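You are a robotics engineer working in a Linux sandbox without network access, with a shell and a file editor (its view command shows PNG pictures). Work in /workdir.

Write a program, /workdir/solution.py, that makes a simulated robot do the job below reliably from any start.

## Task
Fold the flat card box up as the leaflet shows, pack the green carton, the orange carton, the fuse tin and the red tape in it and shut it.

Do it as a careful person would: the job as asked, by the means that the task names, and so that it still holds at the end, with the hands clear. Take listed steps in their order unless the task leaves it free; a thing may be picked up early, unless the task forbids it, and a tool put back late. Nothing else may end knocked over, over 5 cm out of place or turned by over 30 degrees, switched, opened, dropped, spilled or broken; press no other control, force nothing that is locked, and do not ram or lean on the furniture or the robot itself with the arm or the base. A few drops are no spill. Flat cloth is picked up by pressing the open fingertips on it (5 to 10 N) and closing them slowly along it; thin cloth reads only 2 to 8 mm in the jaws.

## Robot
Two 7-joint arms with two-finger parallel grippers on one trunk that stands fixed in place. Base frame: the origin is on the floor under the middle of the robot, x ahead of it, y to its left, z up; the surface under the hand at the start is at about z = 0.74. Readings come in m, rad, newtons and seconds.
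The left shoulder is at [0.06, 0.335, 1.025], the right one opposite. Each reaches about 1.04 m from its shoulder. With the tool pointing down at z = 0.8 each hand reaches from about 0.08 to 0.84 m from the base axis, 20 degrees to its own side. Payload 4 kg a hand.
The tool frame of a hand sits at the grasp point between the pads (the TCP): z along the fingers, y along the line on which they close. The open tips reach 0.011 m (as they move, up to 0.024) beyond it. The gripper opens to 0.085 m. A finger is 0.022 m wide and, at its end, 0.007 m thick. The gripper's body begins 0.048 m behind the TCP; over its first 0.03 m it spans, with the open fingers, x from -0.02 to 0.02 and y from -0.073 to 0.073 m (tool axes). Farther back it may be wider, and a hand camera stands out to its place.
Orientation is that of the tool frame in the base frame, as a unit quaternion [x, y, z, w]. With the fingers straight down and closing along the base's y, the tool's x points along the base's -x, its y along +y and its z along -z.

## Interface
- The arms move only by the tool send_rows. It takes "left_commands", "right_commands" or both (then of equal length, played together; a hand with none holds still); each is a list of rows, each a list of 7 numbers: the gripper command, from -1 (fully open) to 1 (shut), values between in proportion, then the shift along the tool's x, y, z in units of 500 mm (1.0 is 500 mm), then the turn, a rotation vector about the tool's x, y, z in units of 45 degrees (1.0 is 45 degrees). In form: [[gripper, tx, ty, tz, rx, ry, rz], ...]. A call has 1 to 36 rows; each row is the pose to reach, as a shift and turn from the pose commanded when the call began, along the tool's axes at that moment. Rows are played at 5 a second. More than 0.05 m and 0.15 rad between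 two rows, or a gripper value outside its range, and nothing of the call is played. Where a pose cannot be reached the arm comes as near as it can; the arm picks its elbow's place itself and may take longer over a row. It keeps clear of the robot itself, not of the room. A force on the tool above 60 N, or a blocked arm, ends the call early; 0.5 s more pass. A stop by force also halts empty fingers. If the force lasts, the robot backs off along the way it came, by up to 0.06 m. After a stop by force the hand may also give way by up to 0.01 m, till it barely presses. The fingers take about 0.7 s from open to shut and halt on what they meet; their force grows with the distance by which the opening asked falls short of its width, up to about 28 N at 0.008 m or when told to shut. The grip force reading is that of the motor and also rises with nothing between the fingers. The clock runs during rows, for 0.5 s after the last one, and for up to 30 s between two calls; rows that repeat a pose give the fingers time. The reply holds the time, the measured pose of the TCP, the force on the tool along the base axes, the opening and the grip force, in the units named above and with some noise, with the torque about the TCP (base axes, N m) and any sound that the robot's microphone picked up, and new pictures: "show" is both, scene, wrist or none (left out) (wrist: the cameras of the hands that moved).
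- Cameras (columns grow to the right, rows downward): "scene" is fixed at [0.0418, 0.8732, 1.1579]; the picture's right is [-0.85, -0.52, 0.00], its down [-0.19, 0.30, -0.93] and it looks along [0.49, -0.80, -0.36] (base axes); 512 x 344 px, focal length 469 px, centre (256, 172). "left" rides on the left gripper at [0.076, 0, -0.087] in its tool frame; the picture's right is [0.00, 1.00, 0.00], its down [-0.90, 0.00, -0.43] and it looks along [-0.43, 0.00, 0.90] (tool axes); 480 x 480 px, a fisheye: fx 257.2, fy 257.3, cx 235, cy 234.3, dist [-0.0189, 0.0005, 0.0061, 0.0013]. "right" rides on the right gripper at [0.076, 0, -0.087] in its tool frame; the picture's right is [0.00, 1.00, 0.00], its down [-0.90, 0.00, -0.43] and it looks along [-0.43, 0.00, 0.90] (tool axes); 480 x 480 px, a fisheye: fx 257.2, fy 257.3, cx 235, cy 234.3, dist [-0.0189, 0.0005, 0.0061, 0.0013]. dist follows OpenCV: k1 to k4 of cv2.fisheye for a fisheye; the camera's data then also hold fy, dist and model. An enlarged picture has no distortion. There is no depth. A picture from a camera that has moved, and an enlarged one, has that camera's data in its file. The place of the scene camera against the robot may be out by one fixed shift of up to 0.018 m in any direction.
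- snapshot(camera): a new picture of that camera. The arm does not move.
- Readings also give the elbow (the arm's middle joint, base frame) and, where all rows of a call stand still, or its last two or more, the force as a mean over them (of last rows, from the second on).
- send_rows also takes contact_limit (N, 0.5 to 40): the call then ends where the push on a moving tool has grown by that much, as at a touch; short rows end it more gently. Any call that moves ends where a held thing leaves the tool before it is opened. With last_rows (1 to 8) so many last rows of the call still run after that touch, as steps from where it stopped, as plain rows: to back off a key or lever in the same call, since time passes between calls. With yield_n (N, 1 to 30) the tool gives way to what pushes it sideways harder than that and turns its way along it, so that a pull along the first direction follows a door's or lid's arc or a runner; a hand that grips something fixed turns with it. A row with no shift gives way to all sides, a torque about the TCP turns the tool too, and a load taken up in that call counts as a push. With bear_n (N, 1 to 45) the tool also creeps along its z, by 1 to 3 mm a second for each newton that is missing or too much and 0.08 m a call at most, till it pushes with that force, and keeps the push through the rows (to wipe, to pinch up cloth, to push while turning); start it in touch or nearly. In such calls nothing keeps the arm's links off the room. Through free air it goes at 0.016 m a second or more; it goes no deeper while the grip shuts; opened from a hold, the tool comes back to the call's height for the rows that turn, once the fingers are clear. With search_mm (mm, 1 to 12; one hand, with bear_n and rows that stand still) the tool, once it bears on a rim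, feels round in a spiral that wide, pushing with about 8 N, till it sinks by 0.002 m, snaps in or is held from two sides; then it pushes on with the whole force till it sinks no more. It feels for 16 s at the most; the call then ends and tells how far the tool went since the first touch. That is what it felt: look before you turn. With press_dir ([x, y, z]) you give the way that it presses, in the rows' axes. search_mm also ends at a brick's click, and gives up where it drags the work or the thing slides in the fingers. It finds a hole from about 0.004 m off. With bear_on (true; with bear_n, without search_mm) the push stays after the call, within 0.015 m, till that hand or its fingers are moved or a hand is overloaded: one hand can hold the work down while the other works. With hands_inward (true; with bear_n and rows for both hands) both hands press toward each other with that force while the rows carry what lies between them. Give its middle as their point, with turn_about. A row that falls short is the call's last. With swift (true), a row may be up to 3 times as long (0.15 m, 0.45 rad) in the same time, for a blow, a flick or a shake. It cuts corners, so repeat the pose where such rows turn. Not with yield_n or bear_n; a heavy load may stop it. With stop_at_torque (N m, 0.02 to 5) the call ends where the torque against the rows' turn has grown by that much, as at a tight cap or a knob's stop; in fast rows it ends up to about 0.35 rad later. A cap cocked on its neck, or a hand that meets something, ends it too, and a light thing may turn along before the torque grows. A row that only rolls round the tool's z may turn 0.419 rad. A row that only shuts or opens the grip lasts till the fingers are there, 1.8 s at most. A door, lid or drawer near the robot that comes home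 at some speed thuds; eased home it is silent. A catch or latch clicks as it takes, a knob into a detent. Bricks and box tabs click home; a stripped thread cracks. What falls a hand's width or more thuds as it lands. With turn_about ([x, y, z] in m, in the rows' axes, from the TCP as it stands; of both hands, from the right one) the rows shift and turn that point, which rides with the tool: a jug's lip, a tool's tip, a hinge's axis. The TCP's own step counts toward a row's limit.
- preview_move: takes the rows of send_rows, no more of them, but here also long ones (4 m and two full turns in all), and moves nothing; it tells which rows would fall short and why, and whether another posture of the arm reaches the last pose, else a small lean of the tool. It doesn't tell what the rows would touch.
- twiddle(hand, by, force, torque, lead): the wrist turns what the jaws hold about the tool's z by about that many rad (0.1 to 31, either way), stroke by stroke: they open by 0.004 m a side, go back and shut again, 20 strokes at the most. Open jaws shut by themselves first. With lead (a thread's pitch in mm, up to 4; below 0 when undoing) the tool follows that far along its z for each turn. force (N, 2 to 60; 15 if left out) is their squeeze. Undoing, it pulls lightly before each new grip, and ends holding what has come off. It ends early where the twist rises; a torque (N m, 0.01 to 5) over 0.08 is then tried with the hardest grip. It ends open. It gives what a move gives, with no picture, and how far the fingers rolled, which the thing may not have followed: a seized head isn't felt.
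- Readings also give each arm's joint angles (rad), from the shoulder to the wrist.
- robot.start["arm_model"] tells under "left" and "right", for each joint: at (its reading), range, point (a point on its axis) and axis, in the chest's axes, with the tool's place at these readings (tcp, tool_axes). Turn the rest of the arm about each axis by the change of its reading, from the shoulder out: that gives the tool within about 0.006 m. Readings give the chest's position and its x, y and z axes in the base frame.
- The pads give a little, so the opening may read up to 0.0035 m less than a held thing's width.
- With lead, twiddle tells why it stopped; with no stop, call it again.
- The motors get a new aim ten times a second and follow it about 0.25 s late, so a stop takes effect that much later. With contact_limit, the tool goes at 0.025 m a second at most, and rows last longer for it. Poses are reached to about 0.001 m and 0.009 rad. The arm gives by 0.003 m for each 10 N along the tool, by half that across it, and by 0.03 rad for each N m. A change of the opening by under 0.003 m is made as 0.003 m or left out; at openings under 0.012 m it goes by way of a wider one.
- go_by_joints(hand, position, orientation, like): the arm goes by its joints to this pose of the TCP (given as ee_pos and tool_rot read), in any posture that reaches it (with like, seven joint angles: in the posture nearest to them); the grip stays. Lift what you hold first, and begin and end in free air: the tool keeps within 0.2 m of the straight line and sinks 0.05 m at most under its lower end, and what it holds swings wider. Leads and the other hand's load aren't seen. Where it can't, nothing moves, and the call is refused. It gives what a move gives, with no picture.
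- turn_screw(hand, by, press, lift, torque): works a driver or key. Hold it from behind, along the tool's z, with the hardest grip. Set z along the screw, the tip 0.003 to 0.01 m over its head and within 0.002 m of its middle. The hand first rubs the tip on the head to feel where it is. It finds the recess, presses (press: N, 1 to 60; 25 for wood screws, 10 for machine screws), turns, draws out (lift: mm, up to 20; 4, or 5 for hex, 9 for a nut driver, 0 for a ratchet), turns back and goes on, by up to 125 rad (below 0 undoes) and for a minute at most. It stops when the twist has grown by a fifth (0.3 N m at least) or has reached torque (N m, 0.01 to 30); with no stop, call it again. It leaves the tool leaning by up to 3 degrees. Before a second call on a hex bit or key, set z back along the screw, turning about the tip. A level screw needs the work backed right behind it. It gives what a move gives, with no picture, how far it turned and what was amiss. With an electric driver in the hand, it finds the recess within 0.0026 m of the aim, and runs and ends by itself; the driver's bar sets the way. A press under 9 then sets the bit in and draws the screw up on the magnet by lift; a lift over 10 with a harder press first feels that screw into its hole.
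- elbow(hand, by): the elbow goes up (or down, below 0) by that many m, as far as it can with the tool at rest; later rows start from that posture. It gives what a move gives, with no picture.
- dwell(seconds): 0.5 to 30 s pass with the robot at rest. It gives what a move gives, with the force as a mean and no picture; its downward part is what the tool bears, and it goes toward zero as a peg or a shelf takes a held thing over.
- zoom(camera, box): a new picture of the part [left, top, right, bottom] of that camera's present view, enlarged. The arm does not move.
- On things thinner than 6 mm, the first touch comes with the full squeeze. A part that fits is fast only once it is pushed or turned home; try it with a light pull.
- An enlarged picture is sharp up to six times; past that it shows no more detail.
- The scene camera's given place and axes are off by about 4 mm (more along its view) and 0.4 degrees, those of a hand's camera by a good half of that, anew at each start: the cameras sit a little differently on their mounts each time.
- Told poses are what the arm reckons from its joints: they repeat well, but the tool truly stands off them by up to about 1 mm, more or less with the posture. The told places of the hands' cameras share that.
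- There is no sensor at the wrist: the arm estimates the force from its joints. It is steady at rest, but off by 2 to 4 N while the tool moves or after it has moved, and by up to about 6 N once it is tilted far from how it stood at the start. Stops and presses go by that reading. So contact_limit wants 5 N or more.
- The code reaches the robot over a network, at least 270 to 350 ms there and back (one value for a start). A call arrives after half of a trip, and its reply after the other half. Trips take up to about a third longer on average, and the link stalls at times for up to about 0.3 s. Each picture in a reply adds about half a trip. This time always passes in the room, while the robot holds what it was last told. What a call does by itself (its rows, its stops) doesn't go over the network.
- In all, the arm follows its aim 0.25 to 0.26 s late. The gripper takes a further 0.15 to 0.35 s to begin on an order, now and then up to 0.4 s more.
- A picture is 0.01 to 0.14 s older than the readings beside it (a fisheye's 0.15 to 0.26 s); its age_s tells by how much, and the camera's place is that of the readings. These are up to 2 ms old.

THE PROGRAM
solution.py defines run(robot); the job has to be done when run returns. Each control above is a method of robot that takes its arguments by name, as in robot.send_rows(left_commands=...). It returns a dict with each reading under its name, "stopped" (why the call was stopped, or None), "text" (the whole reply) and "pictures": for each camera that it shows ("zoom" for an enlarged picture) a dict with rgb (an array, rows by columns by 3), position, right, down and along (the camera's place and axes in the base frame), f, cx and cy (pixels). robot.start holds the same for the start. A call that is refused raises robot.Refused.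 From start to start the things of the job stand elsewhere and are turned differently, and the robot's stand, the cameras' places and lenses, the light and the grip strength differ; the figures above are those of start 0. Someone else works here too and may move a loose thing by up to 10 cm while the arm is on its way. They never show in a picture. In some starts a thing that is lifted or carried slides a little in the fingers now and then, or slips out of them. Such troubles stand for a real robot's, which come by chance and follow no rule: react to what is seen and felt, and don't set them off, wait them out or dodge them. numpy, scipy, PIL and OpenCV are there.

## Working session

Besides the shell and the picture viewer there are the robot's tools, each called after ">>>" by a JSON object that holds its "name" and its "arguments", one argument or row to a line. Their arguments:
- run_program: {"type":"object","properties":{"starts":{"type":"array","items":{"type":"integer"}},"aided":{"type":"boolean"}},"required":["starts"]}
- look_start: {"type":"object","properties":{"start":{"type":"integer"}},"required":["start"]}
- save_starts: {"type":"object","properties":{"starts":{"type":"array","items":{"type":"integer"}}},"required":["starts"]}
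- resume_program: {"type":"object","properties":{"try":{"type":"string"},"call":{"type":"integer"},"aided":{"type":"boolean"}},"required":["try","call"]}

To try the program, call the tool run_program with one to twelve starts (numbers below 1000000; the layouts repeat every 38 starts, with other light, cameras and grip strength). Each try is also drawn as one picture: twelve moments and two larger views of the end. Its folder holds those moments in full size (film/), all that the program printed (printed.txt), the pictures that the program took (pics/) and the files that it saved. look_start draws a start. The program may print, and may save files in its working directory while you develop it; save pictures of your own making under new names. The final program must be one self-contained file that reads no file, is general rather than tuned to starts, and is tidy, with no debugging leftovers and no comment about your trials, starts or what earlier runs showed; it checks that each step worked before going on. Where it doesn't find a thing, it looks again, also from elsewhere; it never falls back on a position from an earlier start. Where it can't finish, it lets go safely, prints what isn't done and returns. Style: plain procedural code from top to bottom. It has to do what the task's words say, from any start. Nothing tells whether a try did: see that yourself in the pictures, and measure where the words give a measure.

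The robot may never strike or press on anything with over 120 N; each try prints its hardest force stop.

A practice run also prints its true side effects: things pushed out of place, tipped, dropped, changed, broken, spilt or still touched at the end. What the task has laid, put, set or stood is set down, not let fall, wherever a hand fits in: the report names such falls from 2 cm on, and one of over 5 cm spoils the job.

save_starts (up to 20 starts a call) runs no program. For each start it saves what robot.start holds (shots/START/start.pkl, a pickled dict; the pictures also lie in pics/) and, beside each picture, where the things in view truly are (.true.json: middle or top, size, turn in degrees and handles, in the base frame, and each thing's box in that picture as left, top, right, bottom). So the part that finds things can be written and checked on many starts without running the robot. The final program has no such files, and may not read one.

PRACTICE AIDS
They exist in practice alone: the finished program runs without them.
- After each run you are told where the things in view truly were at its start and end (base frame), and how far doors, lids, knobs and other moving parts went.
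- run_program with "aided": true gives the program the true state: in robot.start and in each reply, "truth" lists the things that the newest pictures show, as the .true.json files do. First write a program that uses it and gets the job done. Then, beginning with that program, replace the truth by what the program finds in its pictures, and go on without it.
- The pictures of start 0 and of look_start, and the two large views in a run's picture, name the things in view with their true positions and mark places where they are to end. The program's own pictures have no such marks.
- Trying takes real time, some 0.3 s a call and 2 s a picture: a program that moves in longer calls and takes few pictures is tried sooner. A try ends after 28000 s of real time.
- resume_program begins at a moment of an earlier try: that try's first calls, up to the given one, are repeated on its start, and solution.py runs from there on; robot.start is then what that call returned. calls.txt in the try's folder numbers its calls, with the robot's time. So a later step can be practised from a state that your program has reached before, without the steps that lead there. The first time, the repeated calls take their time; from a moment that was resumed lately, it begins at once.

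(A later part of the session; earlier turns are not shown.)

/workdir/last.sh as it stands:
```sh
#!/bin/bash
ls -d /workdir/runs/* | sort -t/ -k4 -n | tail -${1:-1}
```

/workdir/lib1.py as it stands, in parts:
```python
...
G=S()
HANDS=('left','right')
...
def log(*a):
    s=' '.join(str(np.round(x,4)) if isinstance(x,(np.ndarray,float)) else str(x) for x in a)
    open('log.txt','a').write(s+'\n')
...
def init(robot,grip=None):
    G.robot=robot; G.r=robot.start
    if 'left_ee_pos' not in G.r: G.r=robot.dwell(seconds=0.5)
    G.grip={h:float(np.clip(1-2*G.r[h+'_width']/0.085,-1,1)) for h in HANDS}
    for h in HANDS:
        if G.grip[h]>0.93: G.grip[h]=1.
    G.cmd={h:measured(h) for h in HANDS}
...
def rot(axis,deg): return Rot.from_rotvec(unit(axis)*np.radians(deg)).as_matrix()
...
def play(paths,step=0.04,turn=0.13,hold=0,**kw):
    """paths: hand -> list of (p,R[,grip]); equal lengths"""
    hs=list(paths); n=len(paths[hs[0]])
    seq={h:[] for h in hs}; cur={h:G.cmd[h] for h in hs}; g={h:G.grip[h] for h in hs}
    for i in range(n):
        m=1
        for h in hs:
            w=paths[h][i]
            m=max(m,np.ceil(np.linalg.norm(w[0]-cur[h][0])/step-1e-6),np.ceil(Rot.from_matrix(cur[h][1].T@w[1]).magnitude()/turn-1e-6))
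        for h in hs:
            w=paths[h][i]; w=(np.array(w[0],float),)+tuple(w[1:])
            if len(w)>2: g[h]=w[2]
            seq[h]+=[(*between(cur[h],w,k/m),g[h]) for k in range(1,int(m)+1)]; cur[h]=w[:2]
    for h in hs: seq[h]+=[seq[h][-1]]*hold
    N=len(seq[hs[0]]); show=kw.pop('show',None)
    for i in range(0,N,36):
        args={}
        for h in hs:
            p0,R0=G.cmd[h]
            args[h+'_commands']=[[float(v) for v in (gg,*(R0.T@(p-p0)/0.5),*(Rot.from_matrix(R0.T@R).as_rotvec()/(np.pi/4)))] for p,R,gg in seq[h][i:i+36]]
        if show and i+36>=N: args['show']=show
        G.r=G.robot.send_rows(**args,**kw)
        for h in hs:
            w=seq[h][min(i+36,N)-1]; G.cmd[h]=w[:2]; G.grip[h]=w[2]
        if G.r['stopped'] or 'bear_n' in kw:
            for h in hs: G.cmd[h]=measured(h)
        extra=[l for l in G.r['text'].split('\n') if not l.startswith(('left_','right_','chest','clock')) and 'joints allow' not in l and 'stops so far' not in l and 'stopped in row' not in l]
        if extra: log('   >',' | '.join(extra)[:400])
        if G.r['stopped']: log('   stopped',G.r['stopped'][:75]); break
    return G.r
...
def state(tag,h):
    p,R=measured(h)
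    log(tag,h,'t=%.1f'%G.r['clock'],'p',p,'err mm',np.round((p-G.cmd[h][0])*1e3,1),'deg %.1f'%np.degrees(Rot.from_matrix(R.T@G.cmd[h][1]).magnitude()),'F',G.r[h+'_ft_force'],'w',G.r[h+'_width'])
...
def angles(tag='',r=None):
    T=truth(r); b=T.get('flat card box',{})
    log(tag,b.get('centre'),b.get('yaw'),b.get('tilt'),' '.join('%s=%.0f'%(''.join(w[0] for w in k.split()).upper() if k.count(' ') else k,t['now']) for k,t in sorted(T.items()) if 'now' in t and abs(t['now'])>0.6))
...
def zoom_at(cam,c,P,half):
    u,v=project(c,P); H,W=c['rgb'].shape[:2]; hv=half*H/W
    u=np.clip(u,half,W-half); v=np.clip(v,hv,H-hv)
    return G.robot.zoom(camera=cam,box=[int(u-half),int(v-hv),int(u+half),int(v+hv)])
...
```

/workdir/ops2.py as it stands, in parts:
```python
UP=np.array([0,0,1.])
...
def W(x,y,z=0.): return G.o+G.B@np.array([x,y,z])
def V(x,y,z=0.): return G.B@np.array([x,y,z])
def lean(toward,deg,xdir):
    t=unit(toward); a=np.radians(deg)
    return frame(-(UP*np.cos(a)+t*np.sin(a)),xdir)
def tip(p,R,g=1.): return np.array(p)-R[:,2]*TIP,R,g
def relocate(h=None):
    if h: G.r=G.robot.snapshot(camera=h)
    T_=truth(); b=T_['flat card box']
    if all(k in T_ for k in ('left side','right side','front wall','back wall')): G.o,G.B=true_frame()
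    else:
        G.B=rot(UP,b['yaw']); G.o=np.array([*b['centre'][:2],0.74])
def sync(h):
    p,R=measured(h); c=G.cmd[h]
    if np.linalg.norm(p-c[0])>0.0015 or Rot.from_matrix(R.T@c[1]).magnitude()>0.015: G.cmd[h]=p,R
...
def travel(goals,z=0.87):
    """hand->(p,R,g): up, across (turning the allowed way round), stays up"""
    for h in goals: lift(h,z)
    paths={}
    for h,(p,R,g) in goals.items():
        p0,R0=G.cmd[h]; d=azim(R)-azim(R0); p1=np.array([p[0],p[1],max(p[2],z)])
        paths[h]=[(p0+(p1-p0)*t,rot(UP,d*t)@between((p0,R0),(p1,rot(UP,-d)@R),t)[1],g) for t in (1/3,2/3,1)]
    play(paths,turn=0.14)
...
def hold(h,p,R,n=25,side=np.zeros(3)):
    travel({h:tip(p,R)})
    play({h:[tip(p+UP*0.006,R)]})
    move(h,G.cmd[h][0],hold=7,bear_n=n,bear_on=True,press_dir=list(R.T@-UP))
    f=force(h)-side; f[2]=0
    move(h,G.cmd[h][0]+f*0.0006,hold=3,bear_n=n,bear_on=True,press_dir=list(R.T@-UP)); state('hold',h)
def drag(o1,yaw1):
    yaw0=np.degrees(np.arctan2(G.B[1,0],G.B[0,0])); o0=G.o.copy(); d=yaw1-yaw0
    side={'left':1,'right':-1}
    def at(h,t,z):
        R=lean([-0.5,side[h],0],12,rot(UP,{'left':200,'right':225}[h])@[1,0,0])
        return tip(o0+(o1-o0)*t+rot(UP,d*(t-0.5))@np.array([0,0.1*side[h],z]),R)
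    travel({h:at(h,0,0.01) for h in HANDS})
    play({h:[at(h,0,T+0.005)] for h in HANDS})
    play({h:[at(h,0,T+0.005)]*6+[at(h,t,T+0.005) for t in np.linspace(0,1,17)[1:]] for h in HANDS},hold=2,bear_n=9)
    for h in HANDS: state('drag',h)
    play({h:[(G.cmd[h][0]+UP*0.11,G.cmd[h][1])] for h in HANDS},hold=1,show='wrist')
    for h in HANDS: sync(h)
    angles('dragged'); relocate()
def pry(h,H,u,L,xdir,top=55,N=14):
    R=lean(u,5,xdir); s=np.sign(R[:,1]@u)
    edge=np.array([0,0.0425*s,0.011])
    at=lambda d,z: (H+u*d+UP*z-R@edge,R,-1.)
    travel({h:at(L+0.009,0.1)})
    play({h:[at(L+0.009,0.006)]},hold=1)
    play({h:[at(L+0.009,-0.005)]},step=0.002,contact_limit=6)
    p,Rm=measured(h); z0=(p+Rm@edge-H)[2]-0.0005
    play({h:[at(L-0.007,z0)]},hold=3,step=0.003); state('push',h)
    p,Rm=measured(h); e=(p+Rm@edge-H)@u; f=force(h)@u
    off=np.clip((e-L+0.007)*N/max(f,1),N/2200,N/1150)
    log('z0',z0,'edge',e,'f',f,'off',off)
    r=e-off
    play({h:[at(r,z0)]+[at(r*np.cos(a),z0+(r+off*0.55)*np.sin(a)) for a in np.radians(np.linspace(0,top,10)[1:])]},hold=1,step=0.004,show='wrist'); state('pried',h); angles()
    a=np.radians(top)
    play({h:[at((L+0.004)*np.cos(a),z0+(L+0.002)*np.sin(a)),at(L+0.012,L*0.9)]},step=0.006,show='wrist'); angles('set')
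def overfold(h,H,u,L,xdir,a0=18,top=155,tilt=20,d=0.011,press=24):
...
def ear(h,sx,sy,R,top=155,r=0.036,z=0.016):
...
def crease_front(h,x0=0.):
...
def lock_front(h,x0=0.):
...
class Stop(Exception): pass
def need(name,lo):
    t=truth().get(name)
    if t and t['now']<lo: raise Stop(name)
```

View /workdir/runs/023_start8/film.png

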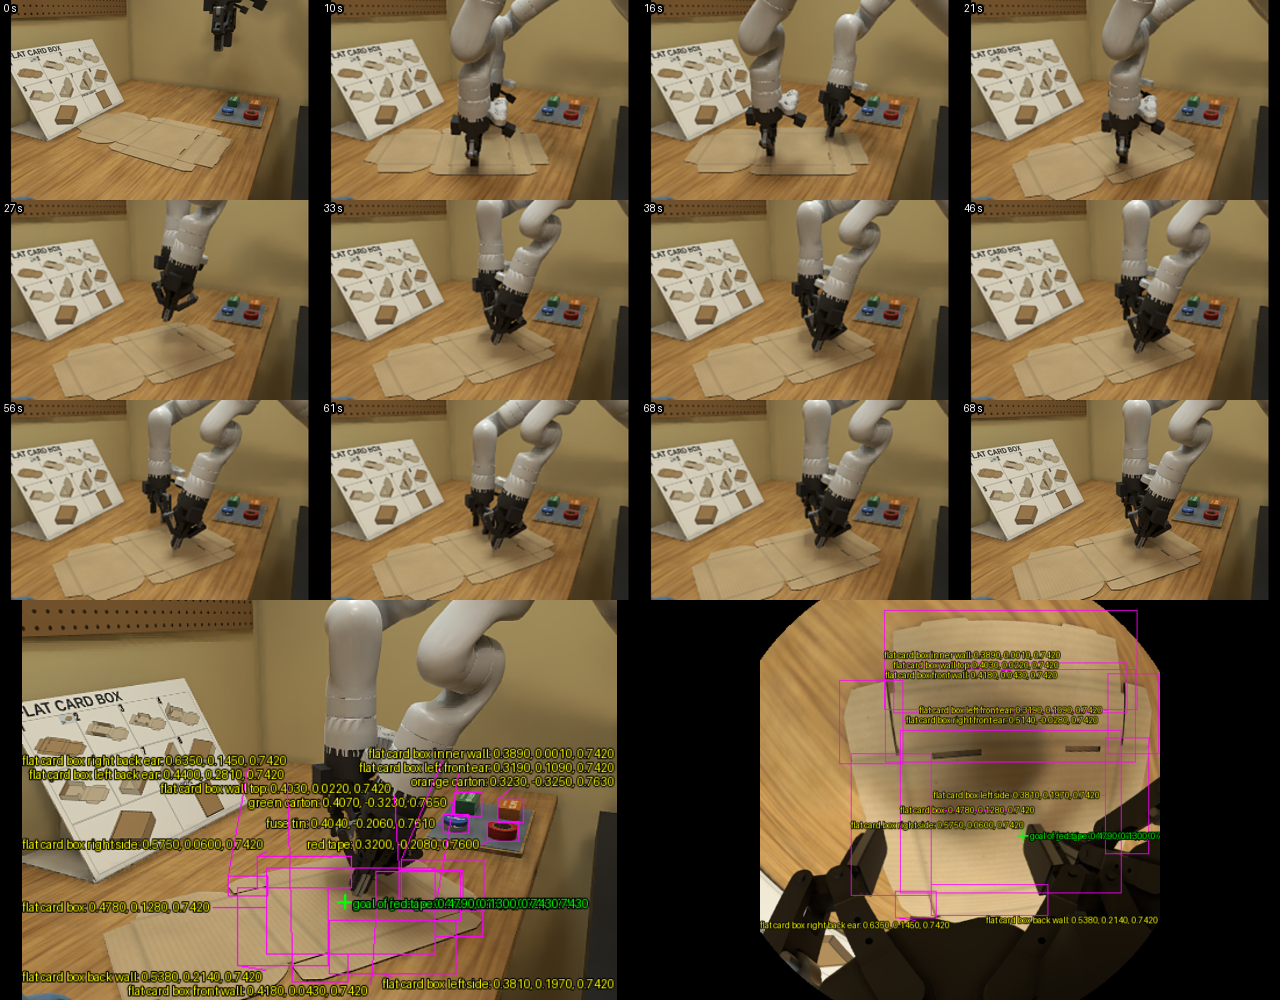

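```bash
cd /workdir
python3 - <<'EOF'
s=open('ops2.py').read()
a=s.index('def drag('); b=s.index('def pry(')
s=s[:a]+'''def drag(o1,yaw1):
    yaw0=np.degrees(np.arctan2(G.B[1,0],G.B[0,0])); o0=G.o.copy(); d=yaw1-yaw0
    side={'left':1,'right':-1}
    def at(h,t,z):
        R=lean([-0.5,side[h],0],12,rot(UP,{'left':400,'right':290}[h])@[1,0,0])
        return tip(o0+(o1-o0)*t+rot(UP,d*(t-0.5))@np.array([0,0.13*side[h],z]),R)
    travel({h:at(h,0,0.01) for h in HANDS})
    play({h:[at(h,0,T+0.005)] for h in HANDS})
    play({h:[at(h,0,T+0.005)]*6+[at(h,t,T+0.005) for t in np.linspace(0,1,17)[1:]] for h in HANDS},hold=2,bear_n=12)
    for h in HANDS: state('drag',h)
    play({h:[(G.cmd[h][0]+UP*0.11,G.cmd[h][1])] for h in HANDS},hold=1,show='wrist')
    for h in HANDS: sync(h)
    angles('dragged'); relocate()
'''+s[b:]
open('ops2.py','w').write(s)
s=open('lib1.py').read()
s=s.replace("        if G.r['stopped']: log(","        if 'out of reach' in G.r['text'] or 'leant' in G.r['text']: raise Stop('reach')\n        if G.r['stopped']: log(")
open('lib1.py','w').write(s)
EOF
cat > prog.py <<'EOF'
def yaw_now(): return np.degrees(np.arctan2(G.B[1,0],G.B[0,0]))
def place(goal):
    for i in range(6):
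        yaw=yaw_now()
        if abs(yaw)<4 and np.linalg.norm(G.o-goal)<0.012: return
        n=int(np.ceil(abs(yaw)/65))
        drag(goal if n<=1 else np.array([min(G.o[0],0.52),0.13,0.74]),yaw-yaw/max(n,1))
def holder(o,x,y,side=np.zeros(3),park=None):
    s={'left':1,'right':-1}[o]; h=HANDS[o=='left']; Y=V(0,1)
    R=lean(s*Y,25,s*Y)
    goals={o:tip(W(x,y,0.1),R)}
    if park: goals[h]=park
    travel(goals)
    hold(o,W(x,y,T),R,side=side)
def job(robot):
    sc=robot.start['pictures']['scene']
    relocate()
    place(np.array([0.52,0.11,0.74]))
    X,Y=V(1,0),V(0,1)
    for sx in (-1,1):
        holder('right',-sx*0.02,-0.02,side=-sx*X*3,park=tip(W(sx*0.12,0.1,0.12),lean(Y,5,Y)))
        nm=('left','right')[sx>0]+' side'
        pry('left',W(sx*0.0965,0.025),sx*X,0.045,Y,top=55); need(nm,8)
        relocate()
        overfold('left',W(sx*0.0965,0.025),sx*X,0.045,Y,tilt=10); need(nm,70)
        relocate()
    holder('right',0,-0.03,park=tip(W(0.12,0.1,0.12),lean(Y,5,Y)))
    for sx in (1,-1): ear('left',sx,1,lean(Y,5,Y))
    relocate()
    holder('left',0,0.025,side=Y*2,park=tip(W(0.0,-0.13,0.12),lean(-Y,5,-Y)))
    for sx in (1,-1): ear('right',sx,-1,lean(-Y,5,-Y))
    relocate()
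    pry('right',W(0,-0.1295),-Y,0.0483,X,top=55,N=13)
    relocate()
    crease_front('right')
    relocate()
    lock_front('right')
    zoom_at('scene',sc,W(0,0,0.02),100)
def run(robot):
    init(robot)
    try: job(robot)
    except Stop as e: log('STOP',e)
EOF
cat lib1.py ops2.py prog.py > solution.py
```

```text
(no output)
```

>>> {"name": "run_program", "arguments": {
  "starts": [8],
  "aided": true
}}

```text
start 8: the program ran to its end; ended at 290 s after 114 calls; force stops 0; side effects: spares is still touched; picture: runs/024_start8/film.png
truly, at the start (base frame, m): flat card box middle [0.524, 0.063, 0.741], turned -93.0 degrees; green carton middle [0.407, -0.323, 0.765], turned -88.0 degrees; flat card box inside top [0.525, 0.063, 0.743], turned -93.0 degrees; orange carton middle [0.323, -0.325, 0.763], turned -88.0 degrees; fuse tin middle [0.404, -0.206, 0.761], turned -178.0 degrees; red tape middle [0.32, -0.208, 0.76], turned -178.0 degrees; flat card box inner wall middle [0.368, 0.07, 0.741], turned to 0.0 degrees (shut 90.0, open 0.0); flat card box wall top middle [0.393, 0.069, 0.741], turned to -0.0 degrees (shut 90.0, open 0.0); flat card box front wall middle [0.419, 0.068, 0.741], turned to -0.0 degrees (shut 90.0, open 0.0); flat card box right front ear middle [0.411, -0.051, 0.741], turned to -0.0 degrees (shut 90.0, open 0.0); small goods board middle [0.363, -0.262, 0.745], turned -178.0 degrees; flat card box left front ear middle [0.422, 0.187, 0.741], turned to -0.0 degrees (shut 90.0, open 0.0); flat card box right side middle [0.518, -0.056, 0.741], turned to 0.0 degrees (shut 90.0, open 0.0); flat card box left side middle [0.529, 0.182, 0.741], turned to 0.0 degrees (shut 90.0, open 0.0); flat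 card box back wall middle [0.628, 0.058, 0.741], turned to -0.0 degrees (shut 90.0, open 0.0); flat card box right back ear middle [0.622, -0.06, 0.741], turned to 0.0 degrees (shut 90.0, open 0.0)
truly, at the end (base frame, m): flat card box middle [0.509, 0.107, 0.741], turned -8.0 degrees; green carton middle [0.407, -0.323, 0.765], turned -88.0 degrees; flat card box inside top [0.51, 0.109, 0.743], turned -8.0 degrees; orange carton middle [0.323, -0.325, 0.763], turned -88.0 degrees; fuse tin middle [0.404, -0.206, 0.761], turned -178.0 degrees; red tape middle [0.32, -0.208, 0.76], turned -178.0 degrees; flat card box inner wall middle [0.498, 0.021, 0.794], turned to 32.5 degrees (shut 90.0, open 0.0); flat card box back wall middle [0.523, 0.211, 0.741], turned to 0.0 degrees (shut 90.0, open 0.0); flat card box right back ear middle [0.591, 0.18, 0.764], turned to 79.5 degrees (shut 90.0, open 0.0); flat card box wall top middle [0.495, 0.0, 0.78], turned to 65.5 degrees (shut 90.0, open 0.0); flat card box left back ear middle [0.449, 0.199, 0.764], turned to 80.2 degrees (shut 90.0, open 0.0); flat card box front wall middle [0.497, 0.012, 0.759], turned to 51.5 degrees (shut 90.0, open 0.0); flat card box right side middle [0.605, 0.095, 0.764], turned to 90.0 degrees (shut 90.0, open 0.0); flat card box left side middle [0.414, 0.12, 0.764], turned to 90.2 degrees (shut 90.0, open 0.0); flat card box left front ear middle [0.432, 0.037, 0.764], turned to 87.5 degrees (shut 90.0, open 0.0); flat card box right front ear middle [0.566, 0.02, 0.764], turned to 87.2 degrees (shut 90.0, open 0.0)
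truly, parts that move: flat card box inner wall turns from 90 (shut) to 0 (open) degrees: 0 at the start, 0 to 58.6 on the way, 32.5 at the end; flat card box wall top turns from 90 (shut) to 0 (open) degrees: -0 at the start, -0.1 to 124.9 on the way, 65.5 at the end; flat card box front wall turns from 90 (shut) to 0 (open) degrees: -0 at the start, -0 to 90.4 on the way, 51.5 at the end; flat card box right front ear turns from 90 (shut) to 0 (open) degrees: -0 at the start, -74.8 to 153.5 on the way, 87.2 at the end; flat card box left front ear turns from 90 (shut) to 0 (open) degrees: -0 at the start, -78.3 to 152.3 on the way, 87.5 at the end; flat card box right side turns from 90 (shut) to 0 (open) degrees: 0 at the start, 0 to 159.8 on the way, 90 at the end; flat card box left side turns from 90 (shut) to 0 (open) degrees: 0 at the start, 0 to 160.7 on the way, 90.2 at the end; flat card box back wall turns from 90 (shut) to 0 (open) degrees: -0 at the start, -0 to -0 on the way, 0 at the end
```

```bash
cd /workdir && cat $(./last.sh)/log.txt | grep -v -e stopped | cut -c1-200; ls $(./last.sh)/pics/*.png | xargs -n1 basename | tail -16| tr '\n' ' '
```

```text
drag left t=14.0 p [0.4746 0.251  0.7663] err mm [0. 0. 0.] deg 0.0 F [8.8, -1.0, 13.9] w 0.0
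drag right t=14.0 p [0.5704 0.0063 0.7676] err mm [0. 0. 0.] deg 0.0 F [-2.3, -2.8, 8.4] w 0.0
dragged [0.516, 0.118, 0.742] -61.0 0 
drag left t=25.3 p [0.4578 0.2257 0.7663] err mm [0. 0. 0.] deg 0.0 F [6.4, 3.0, 11.4] w 0.0
drag right t=25.3 p [ 0.585  -0.0055  0.7675] err mm [0. 0. 0.] deg 0.0 F [-2.8, -1.4, 7.9] w 0.0
dragged [0.505, 0.103, 0.742] -19.0 0 
drag left t=36.1 p [0.5055 0.2401 0.7666] err mm [0. 0. 0.] deg 0.0 F [9.1, -0.8, 12.9] w 0.0
drag right t=36.1 p [ 0.5387 -0.0188  0.7676] err mm [0. 0. 0.] deg 0.0 F [-4.4, -0.7, 10.1] w 0.0
dragged [0.509, 0.106, 0.742] -11.0 0 
drag left t=48.0 p [0.5136 0.2408 0.7664] err mm [0. 0. 0.] deg 0.0 F [7.3, 1.5, 12.4] w 0.0
drag right t=48.0 p [ 0.5296 -0.0207  0.7675] err mm [0. 0. 0.] deg 0.0 F [-5.1, 0.0, 11.4] w 0.0
dragged [0.509, 0.107, 0.742] -8.0 0 
drag left t=58.9 p [0.516  0.2402 0.7665] err mm [0. 0. 0.] deg 0.0 F [8.1, -1.3, 12.6] w 0.0
drag right t=58.9 p [ 0.5253 -0.0214  0.7674] err mm [0. 0. 0.] deg 0.0 F [-4.7, 0.1, 11.0] w 0.0
dragged [0.508, 0.108, 0.742] -8.0 0 
drag left t=69.7 p [0.5152 0.2418 0.7664] err mm [0. 0. 0.] deg 0.0 F [5.7, -0.5, 11.6] w 0.0
drag right t=69.7 p [ 0.5253 -0.0208  0.7676] err mm [0. 0. 0.] deg 0.0 F [-6.0, 1.3, 10.9] w 0.0
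dragged [0.508, 0.107, 0.742] -7.0 0 
hold right t=80.8 p [0.5243 0.0749 0.7686] err mm [0. 0. 0.] deg 0.0 F [0.5, 0.4, 24.1] w 0.0
push left t=88.8 p [0.4135 0.1427 0.7543] err mm [-5.1 -0.5 -0.2] deg 0.8 F [-5.0, 1.2, 2.0] w 0.0855
z0 -0.0002 edge 0.0432 f 5.109 off 0.0122
pried left t=92.5 p [0.4306 0.1418 0.7845] err mm [-8.1  1.1 -0.9] deg 1.4 F [-10.0, 2.3, 4.2] w 0.0855
 [0.513, 0.107, 0.741] -8.0 0 LS=44
set [0.513, 0.107, 0.741] -8.0 0 LS=18
tilt 10
over left t=106.8 p [0.4422 0.1416 0.7752] err mm [0. 0. 0.] deg 0.0 F [-0.5, 2.4, 23.7] w 0.0
 [0.513, 0.107, 0.741] -8.0 0 LBE=-78 LFE=-78 LS=161
set [0.513, 0.107, 0.741] -8.0 0 LBE=-41 LFE=-41 LS=91
hold right t=122.7 p [0.4893 0.0804 0.7687] err mm [0. 0. 0.] deg 0.0 F [-2.9, 0.0, 24.6] w 0.0
push left t=131.1 p [0.612  0.1179 0.7549] err mm [ 3.5 -0.2  0.6] deg 0.2 F [12.0, 1.5, -0.4] w 0.0855
z0 -0.0004 edge 0.0415 f 11.7277 off 0.0064
pried left t=135.4 p [0.5904 0.1204 0.7853] err mm [-0.4  0.1 -0.6] deg 0.6 F [3.7, 0.9, 0.2] w 0.0848
 [0.508, 0.107, 0.741] -8.0 0 LBE=-41 LFE=-41 LS=91 RS=16
set [0.508, 0.107, 0.741] -8.0 0 LBE=-41 LFE=-41 LS=91 RS=16
tilt 9
over left t=150.0 p [0.5896 0.1199 0.7743] err mm [0. 0. 0.] deg 0.0 F [-2.6, 2.1, 23.2] w 0.0
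 [0.508, 0.107, 0.741] -8.0 0 LBE=-41 LFE=-41 LS=91 RBE=-75 RFE=-75 RS=160
set [0.508, 0.107, 0.741] -8.0 0 LBE=-41 LFE=-41 LS=91 RBE=-37 RFE=-37 RS=90
hold right t=165.1 p [0.5027 0.0675 0.7687] err mm [0. 0. 0.] deg 0.0 F [-1.7, -1.4, 24.8] w 0.0
ear left t=173.0 p [0.5825 0.1516 0.7802] err mm [ 0.2 -0.2  0.3] deg 0.4 F [1.8, 0.3, 0.0] w 0.0
 [0.508, 0.106, 0.741] -8.0 0 LFE=-41 LS=91 RBE=150 RFE=-37 RS=84
set [0.508, 0.106, 0.741] -8.0 0 LFE=-41 LS=91 RBE=80 RFE=-37 RS=83
ear left t=185.9 p [0.4485 0.1702 0.781 ] err mm [0.3 0.3 1.1] deg 0.4 F [3.0, 0.6, 0.0] w 0.0
 [0.508, 0.106, 0.741] -8.0 0 LBE=152 LFE=-41 LS=85 RBE=80 RFE=-37 RS=83
set [0.508, 0.106, 0.741] -8.0 0 LBE=80 LFE=-41 LS=84 RBE=80 RFE=-37 RS=83
hold left t=201.9 p [0.5132 0.1415 0.7685] err mm [0. 0. 0.] deg 0.0 F [0.2, 2.4, 24.4] w 0.0
ear right t=210.5 p [0.5679 0.0436 0.7801] err mm [-0.6  0.3  0.2] deg 0.2 F [-1.4, -0.8, 1.7] w 0.0
 [0.507, 0.105, 0.741] -8.0 0 LBE=80 LS=84 RBE=80 RFE=154 RS=84
set [0.507, 0.105, 0.741] -8.0 0 LBE=80 LS=84 RBE=80 RFE=81 RS=83
ear right t=223.4 p [0.4341 0.0609 0.7804] err mm [-0.3 -0.1  0.5] deg 0.2 F [-0.2, 0.8, 0.3] w 0.0
 [0.507, 0.105, 0.741] -8.0 0 LBE=80 LFE=152 LS=86 RBE=80 RFE=81 RS=83
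set [0.508, 0.105, 0.741] -8.0 0 LBE=80 LFE=80 LS=85 RBE=80 RFE=81 RS=83
push right t=237.6 p [ 0.4899 -0.0286  0.7543] err mm [ 0.2 -5.4 -0. ] deg 0.6 F [-0.7, -9.2, 4.0] w 0.0855
z0 -0.0003 edge 0.0468 f 9.2167 off 0.0077
pried right t=242.5 p [ 0.4924 -0.0112  0.7907] err mm [ 0.4 -6.8  0.9] deg 1.0 F [-1.0, -11.8, 6.0] w 0.0855
 [0.508, 0.105, 0.741] -8.0 0 IW=16 LBE=80 LFE=80 LS=85 RBE=80 RFE=81 RS=83 WT=34
set [0.508, 0.105, 0.741] -8.0 0 IW=2 LBE=80 LFE=80 LS=85 RBE=80 RFE=81 RS=83 WT=12
lift right t=251.3 p [ 0.4898 -0.033   0.8093] err mm [ 0.7 -1.2  0.1] deg 0.4 F [-1.5, -2.9, 2.1] w 0.0
 [0.508, 0.105, 0.741] -8.0 0 FW=9 IW=16 LBE=80 LFE=80 LS=85 RBE=80 RFE=81 RS=83 WT=73
deep right t=253.1 p [ 0.4893 -0.0378  0.7996] err mm [ 0.8 -1.2  0. ] deg 0.4 F [1.2, -3.0, 2.4] w 0.0
 [0.508, 0.105, 0.741] -8.0 0 FW=5 IW=13 LBE=80 LFE=80 LS=85 RBE=80 RFE=81 RS=83 WT=74
mid right t=257.0 p [0.4955 0.0113 0.818 ] err mm [ 0.4 -0.7  0.4] deg 0.3 F [-0.2, -1.6, 1.6] w 0.0
 [0.508, 0.105, 0.741] -8.0 0 FW=17 IW=11 LBE=80 LFE=80 LS=85 RBE=80 RFE=81 RS=83 WT=102
roll right t=259.2 p [0.496  0.0149 0.8016] err mm [0.6 0.6 1.6] deg 0.5 F [0.9, -0.8, 2.4] w 0.0
 [0.508, 0.105, 0.741] -8.0 0 FW=6 IW=12 LBE=80 LFE=85 LS=85 RBE=80 RFE=85 RS=83 WT=125
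back right t=262.3 p [ 0.4849 -0.0642  0.8198] err mm [ 0.2  0.1 -0.5] deg 0.5 F [0.3, 1.2, 0.0] w 0.0
 [0.508, 0.105, 0.741] -8.0 0 FW=7 IW=5 LBE=80 LFE=80 LS=85 RBE=80 RFE=81 RS=83 WT=65
up right t=269.3 p [0.5005 0.0409 0.8157] err mm [ 0.9 -2.   0.1] deg 0.5 F [0.2, -5.5, -0.6] w 0.0853
 [0.509, 0.108, 0.741] -7.0 0 FW=82 IW=5 LBE=80 LFE=88 LS=84 RBE=80 RFE=89 RS=82 WT=64
d2 right t=272.1 p [0.4978 0.0211 0.8079] err mm [ 1.1 -0.8  0.6] deg 0.2 F [0.5, -3.3, 0.2] w 0.0461
 [0.509, 0.108, 0.741] -7.0 0 FW=84 IW=5 LBE=80 LFE=89 LS=84 RBE=80 RFE=90 RS=82 WT=61
d3 right t=274.7 p [0.4984 0.031  0.8042] err mm [ 0.3 -0.7  0.5] deg 0.3 F [-1.6, -3.2, 1.9] w 0.0323
 [0.509, 0.108, 0.741] -7.0 0 FW=87 IW=7 LBE=80 LFE=93 LS=88 RBE=80 RFE=93 RS=88 WT=86
d4 right t=277.1 p [0.4992 0.0358 0.7998] err mm [0.7 0.8 6.7] deg 0.7 F [-3.9, -3.3, 10.5] w 0.0265
 [0.509, 0.108, 0.741] -8.0 0 FW=90 IW=17 LBE=80 LS=90 RBE=80 RS=90 WT=98
d5 right t=280.2 p [0.499  0.0334 0.7925] err mm [ 1.   2.2 12. ] deg 0.7 F [-5.2, -3.4, 18.8] w 0.0168
 [0.509, 0.108, 0.741] -8.0 0 FW=90 IW=57 LBE=80 LS=90 RBE=80 RS=90 WT=98
d6 right t=282.5 p [0.4989 0.0329 0.7924] err mm [ 1.4  5.3 13.9] deg 1.0 F [-4.6, -0.6, 20.3] w 0.0164
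 [0.509, 0.108, 0.741] -8.0 0 FW=90 IW=58 LBE=80 LS=90 RBE=80 RS=90 WT=98
d7 right t=284.3 p [0.4991 0.0327 0.7925] err mm [ 1.6  5.1 22. ] deg 1.1 F [-8.1, -3.9, 33.8] w 0.0164
 [0.509, 0.108, 0.741] -8.0 0 FW=90 IW=59 LBE=80 LS=90 RBE=80 RS=90 WT=98
set [0.509, 0.107, 0.741] -8.0 0 FW=52 IW=32 LBE=80 LFE=88 LS=90 RBE=80 RFE=87 RS=90 WT=66
131_right.png 132_right.png 133_right.png 134_right.png 138_right.png 138_scene.png 139_right.png 140_right.png 141_right.png 141_scene.png 142_right.png 143_right.png 144_right.png 146_right.png 146_scene.png 147_zoom.png 
```

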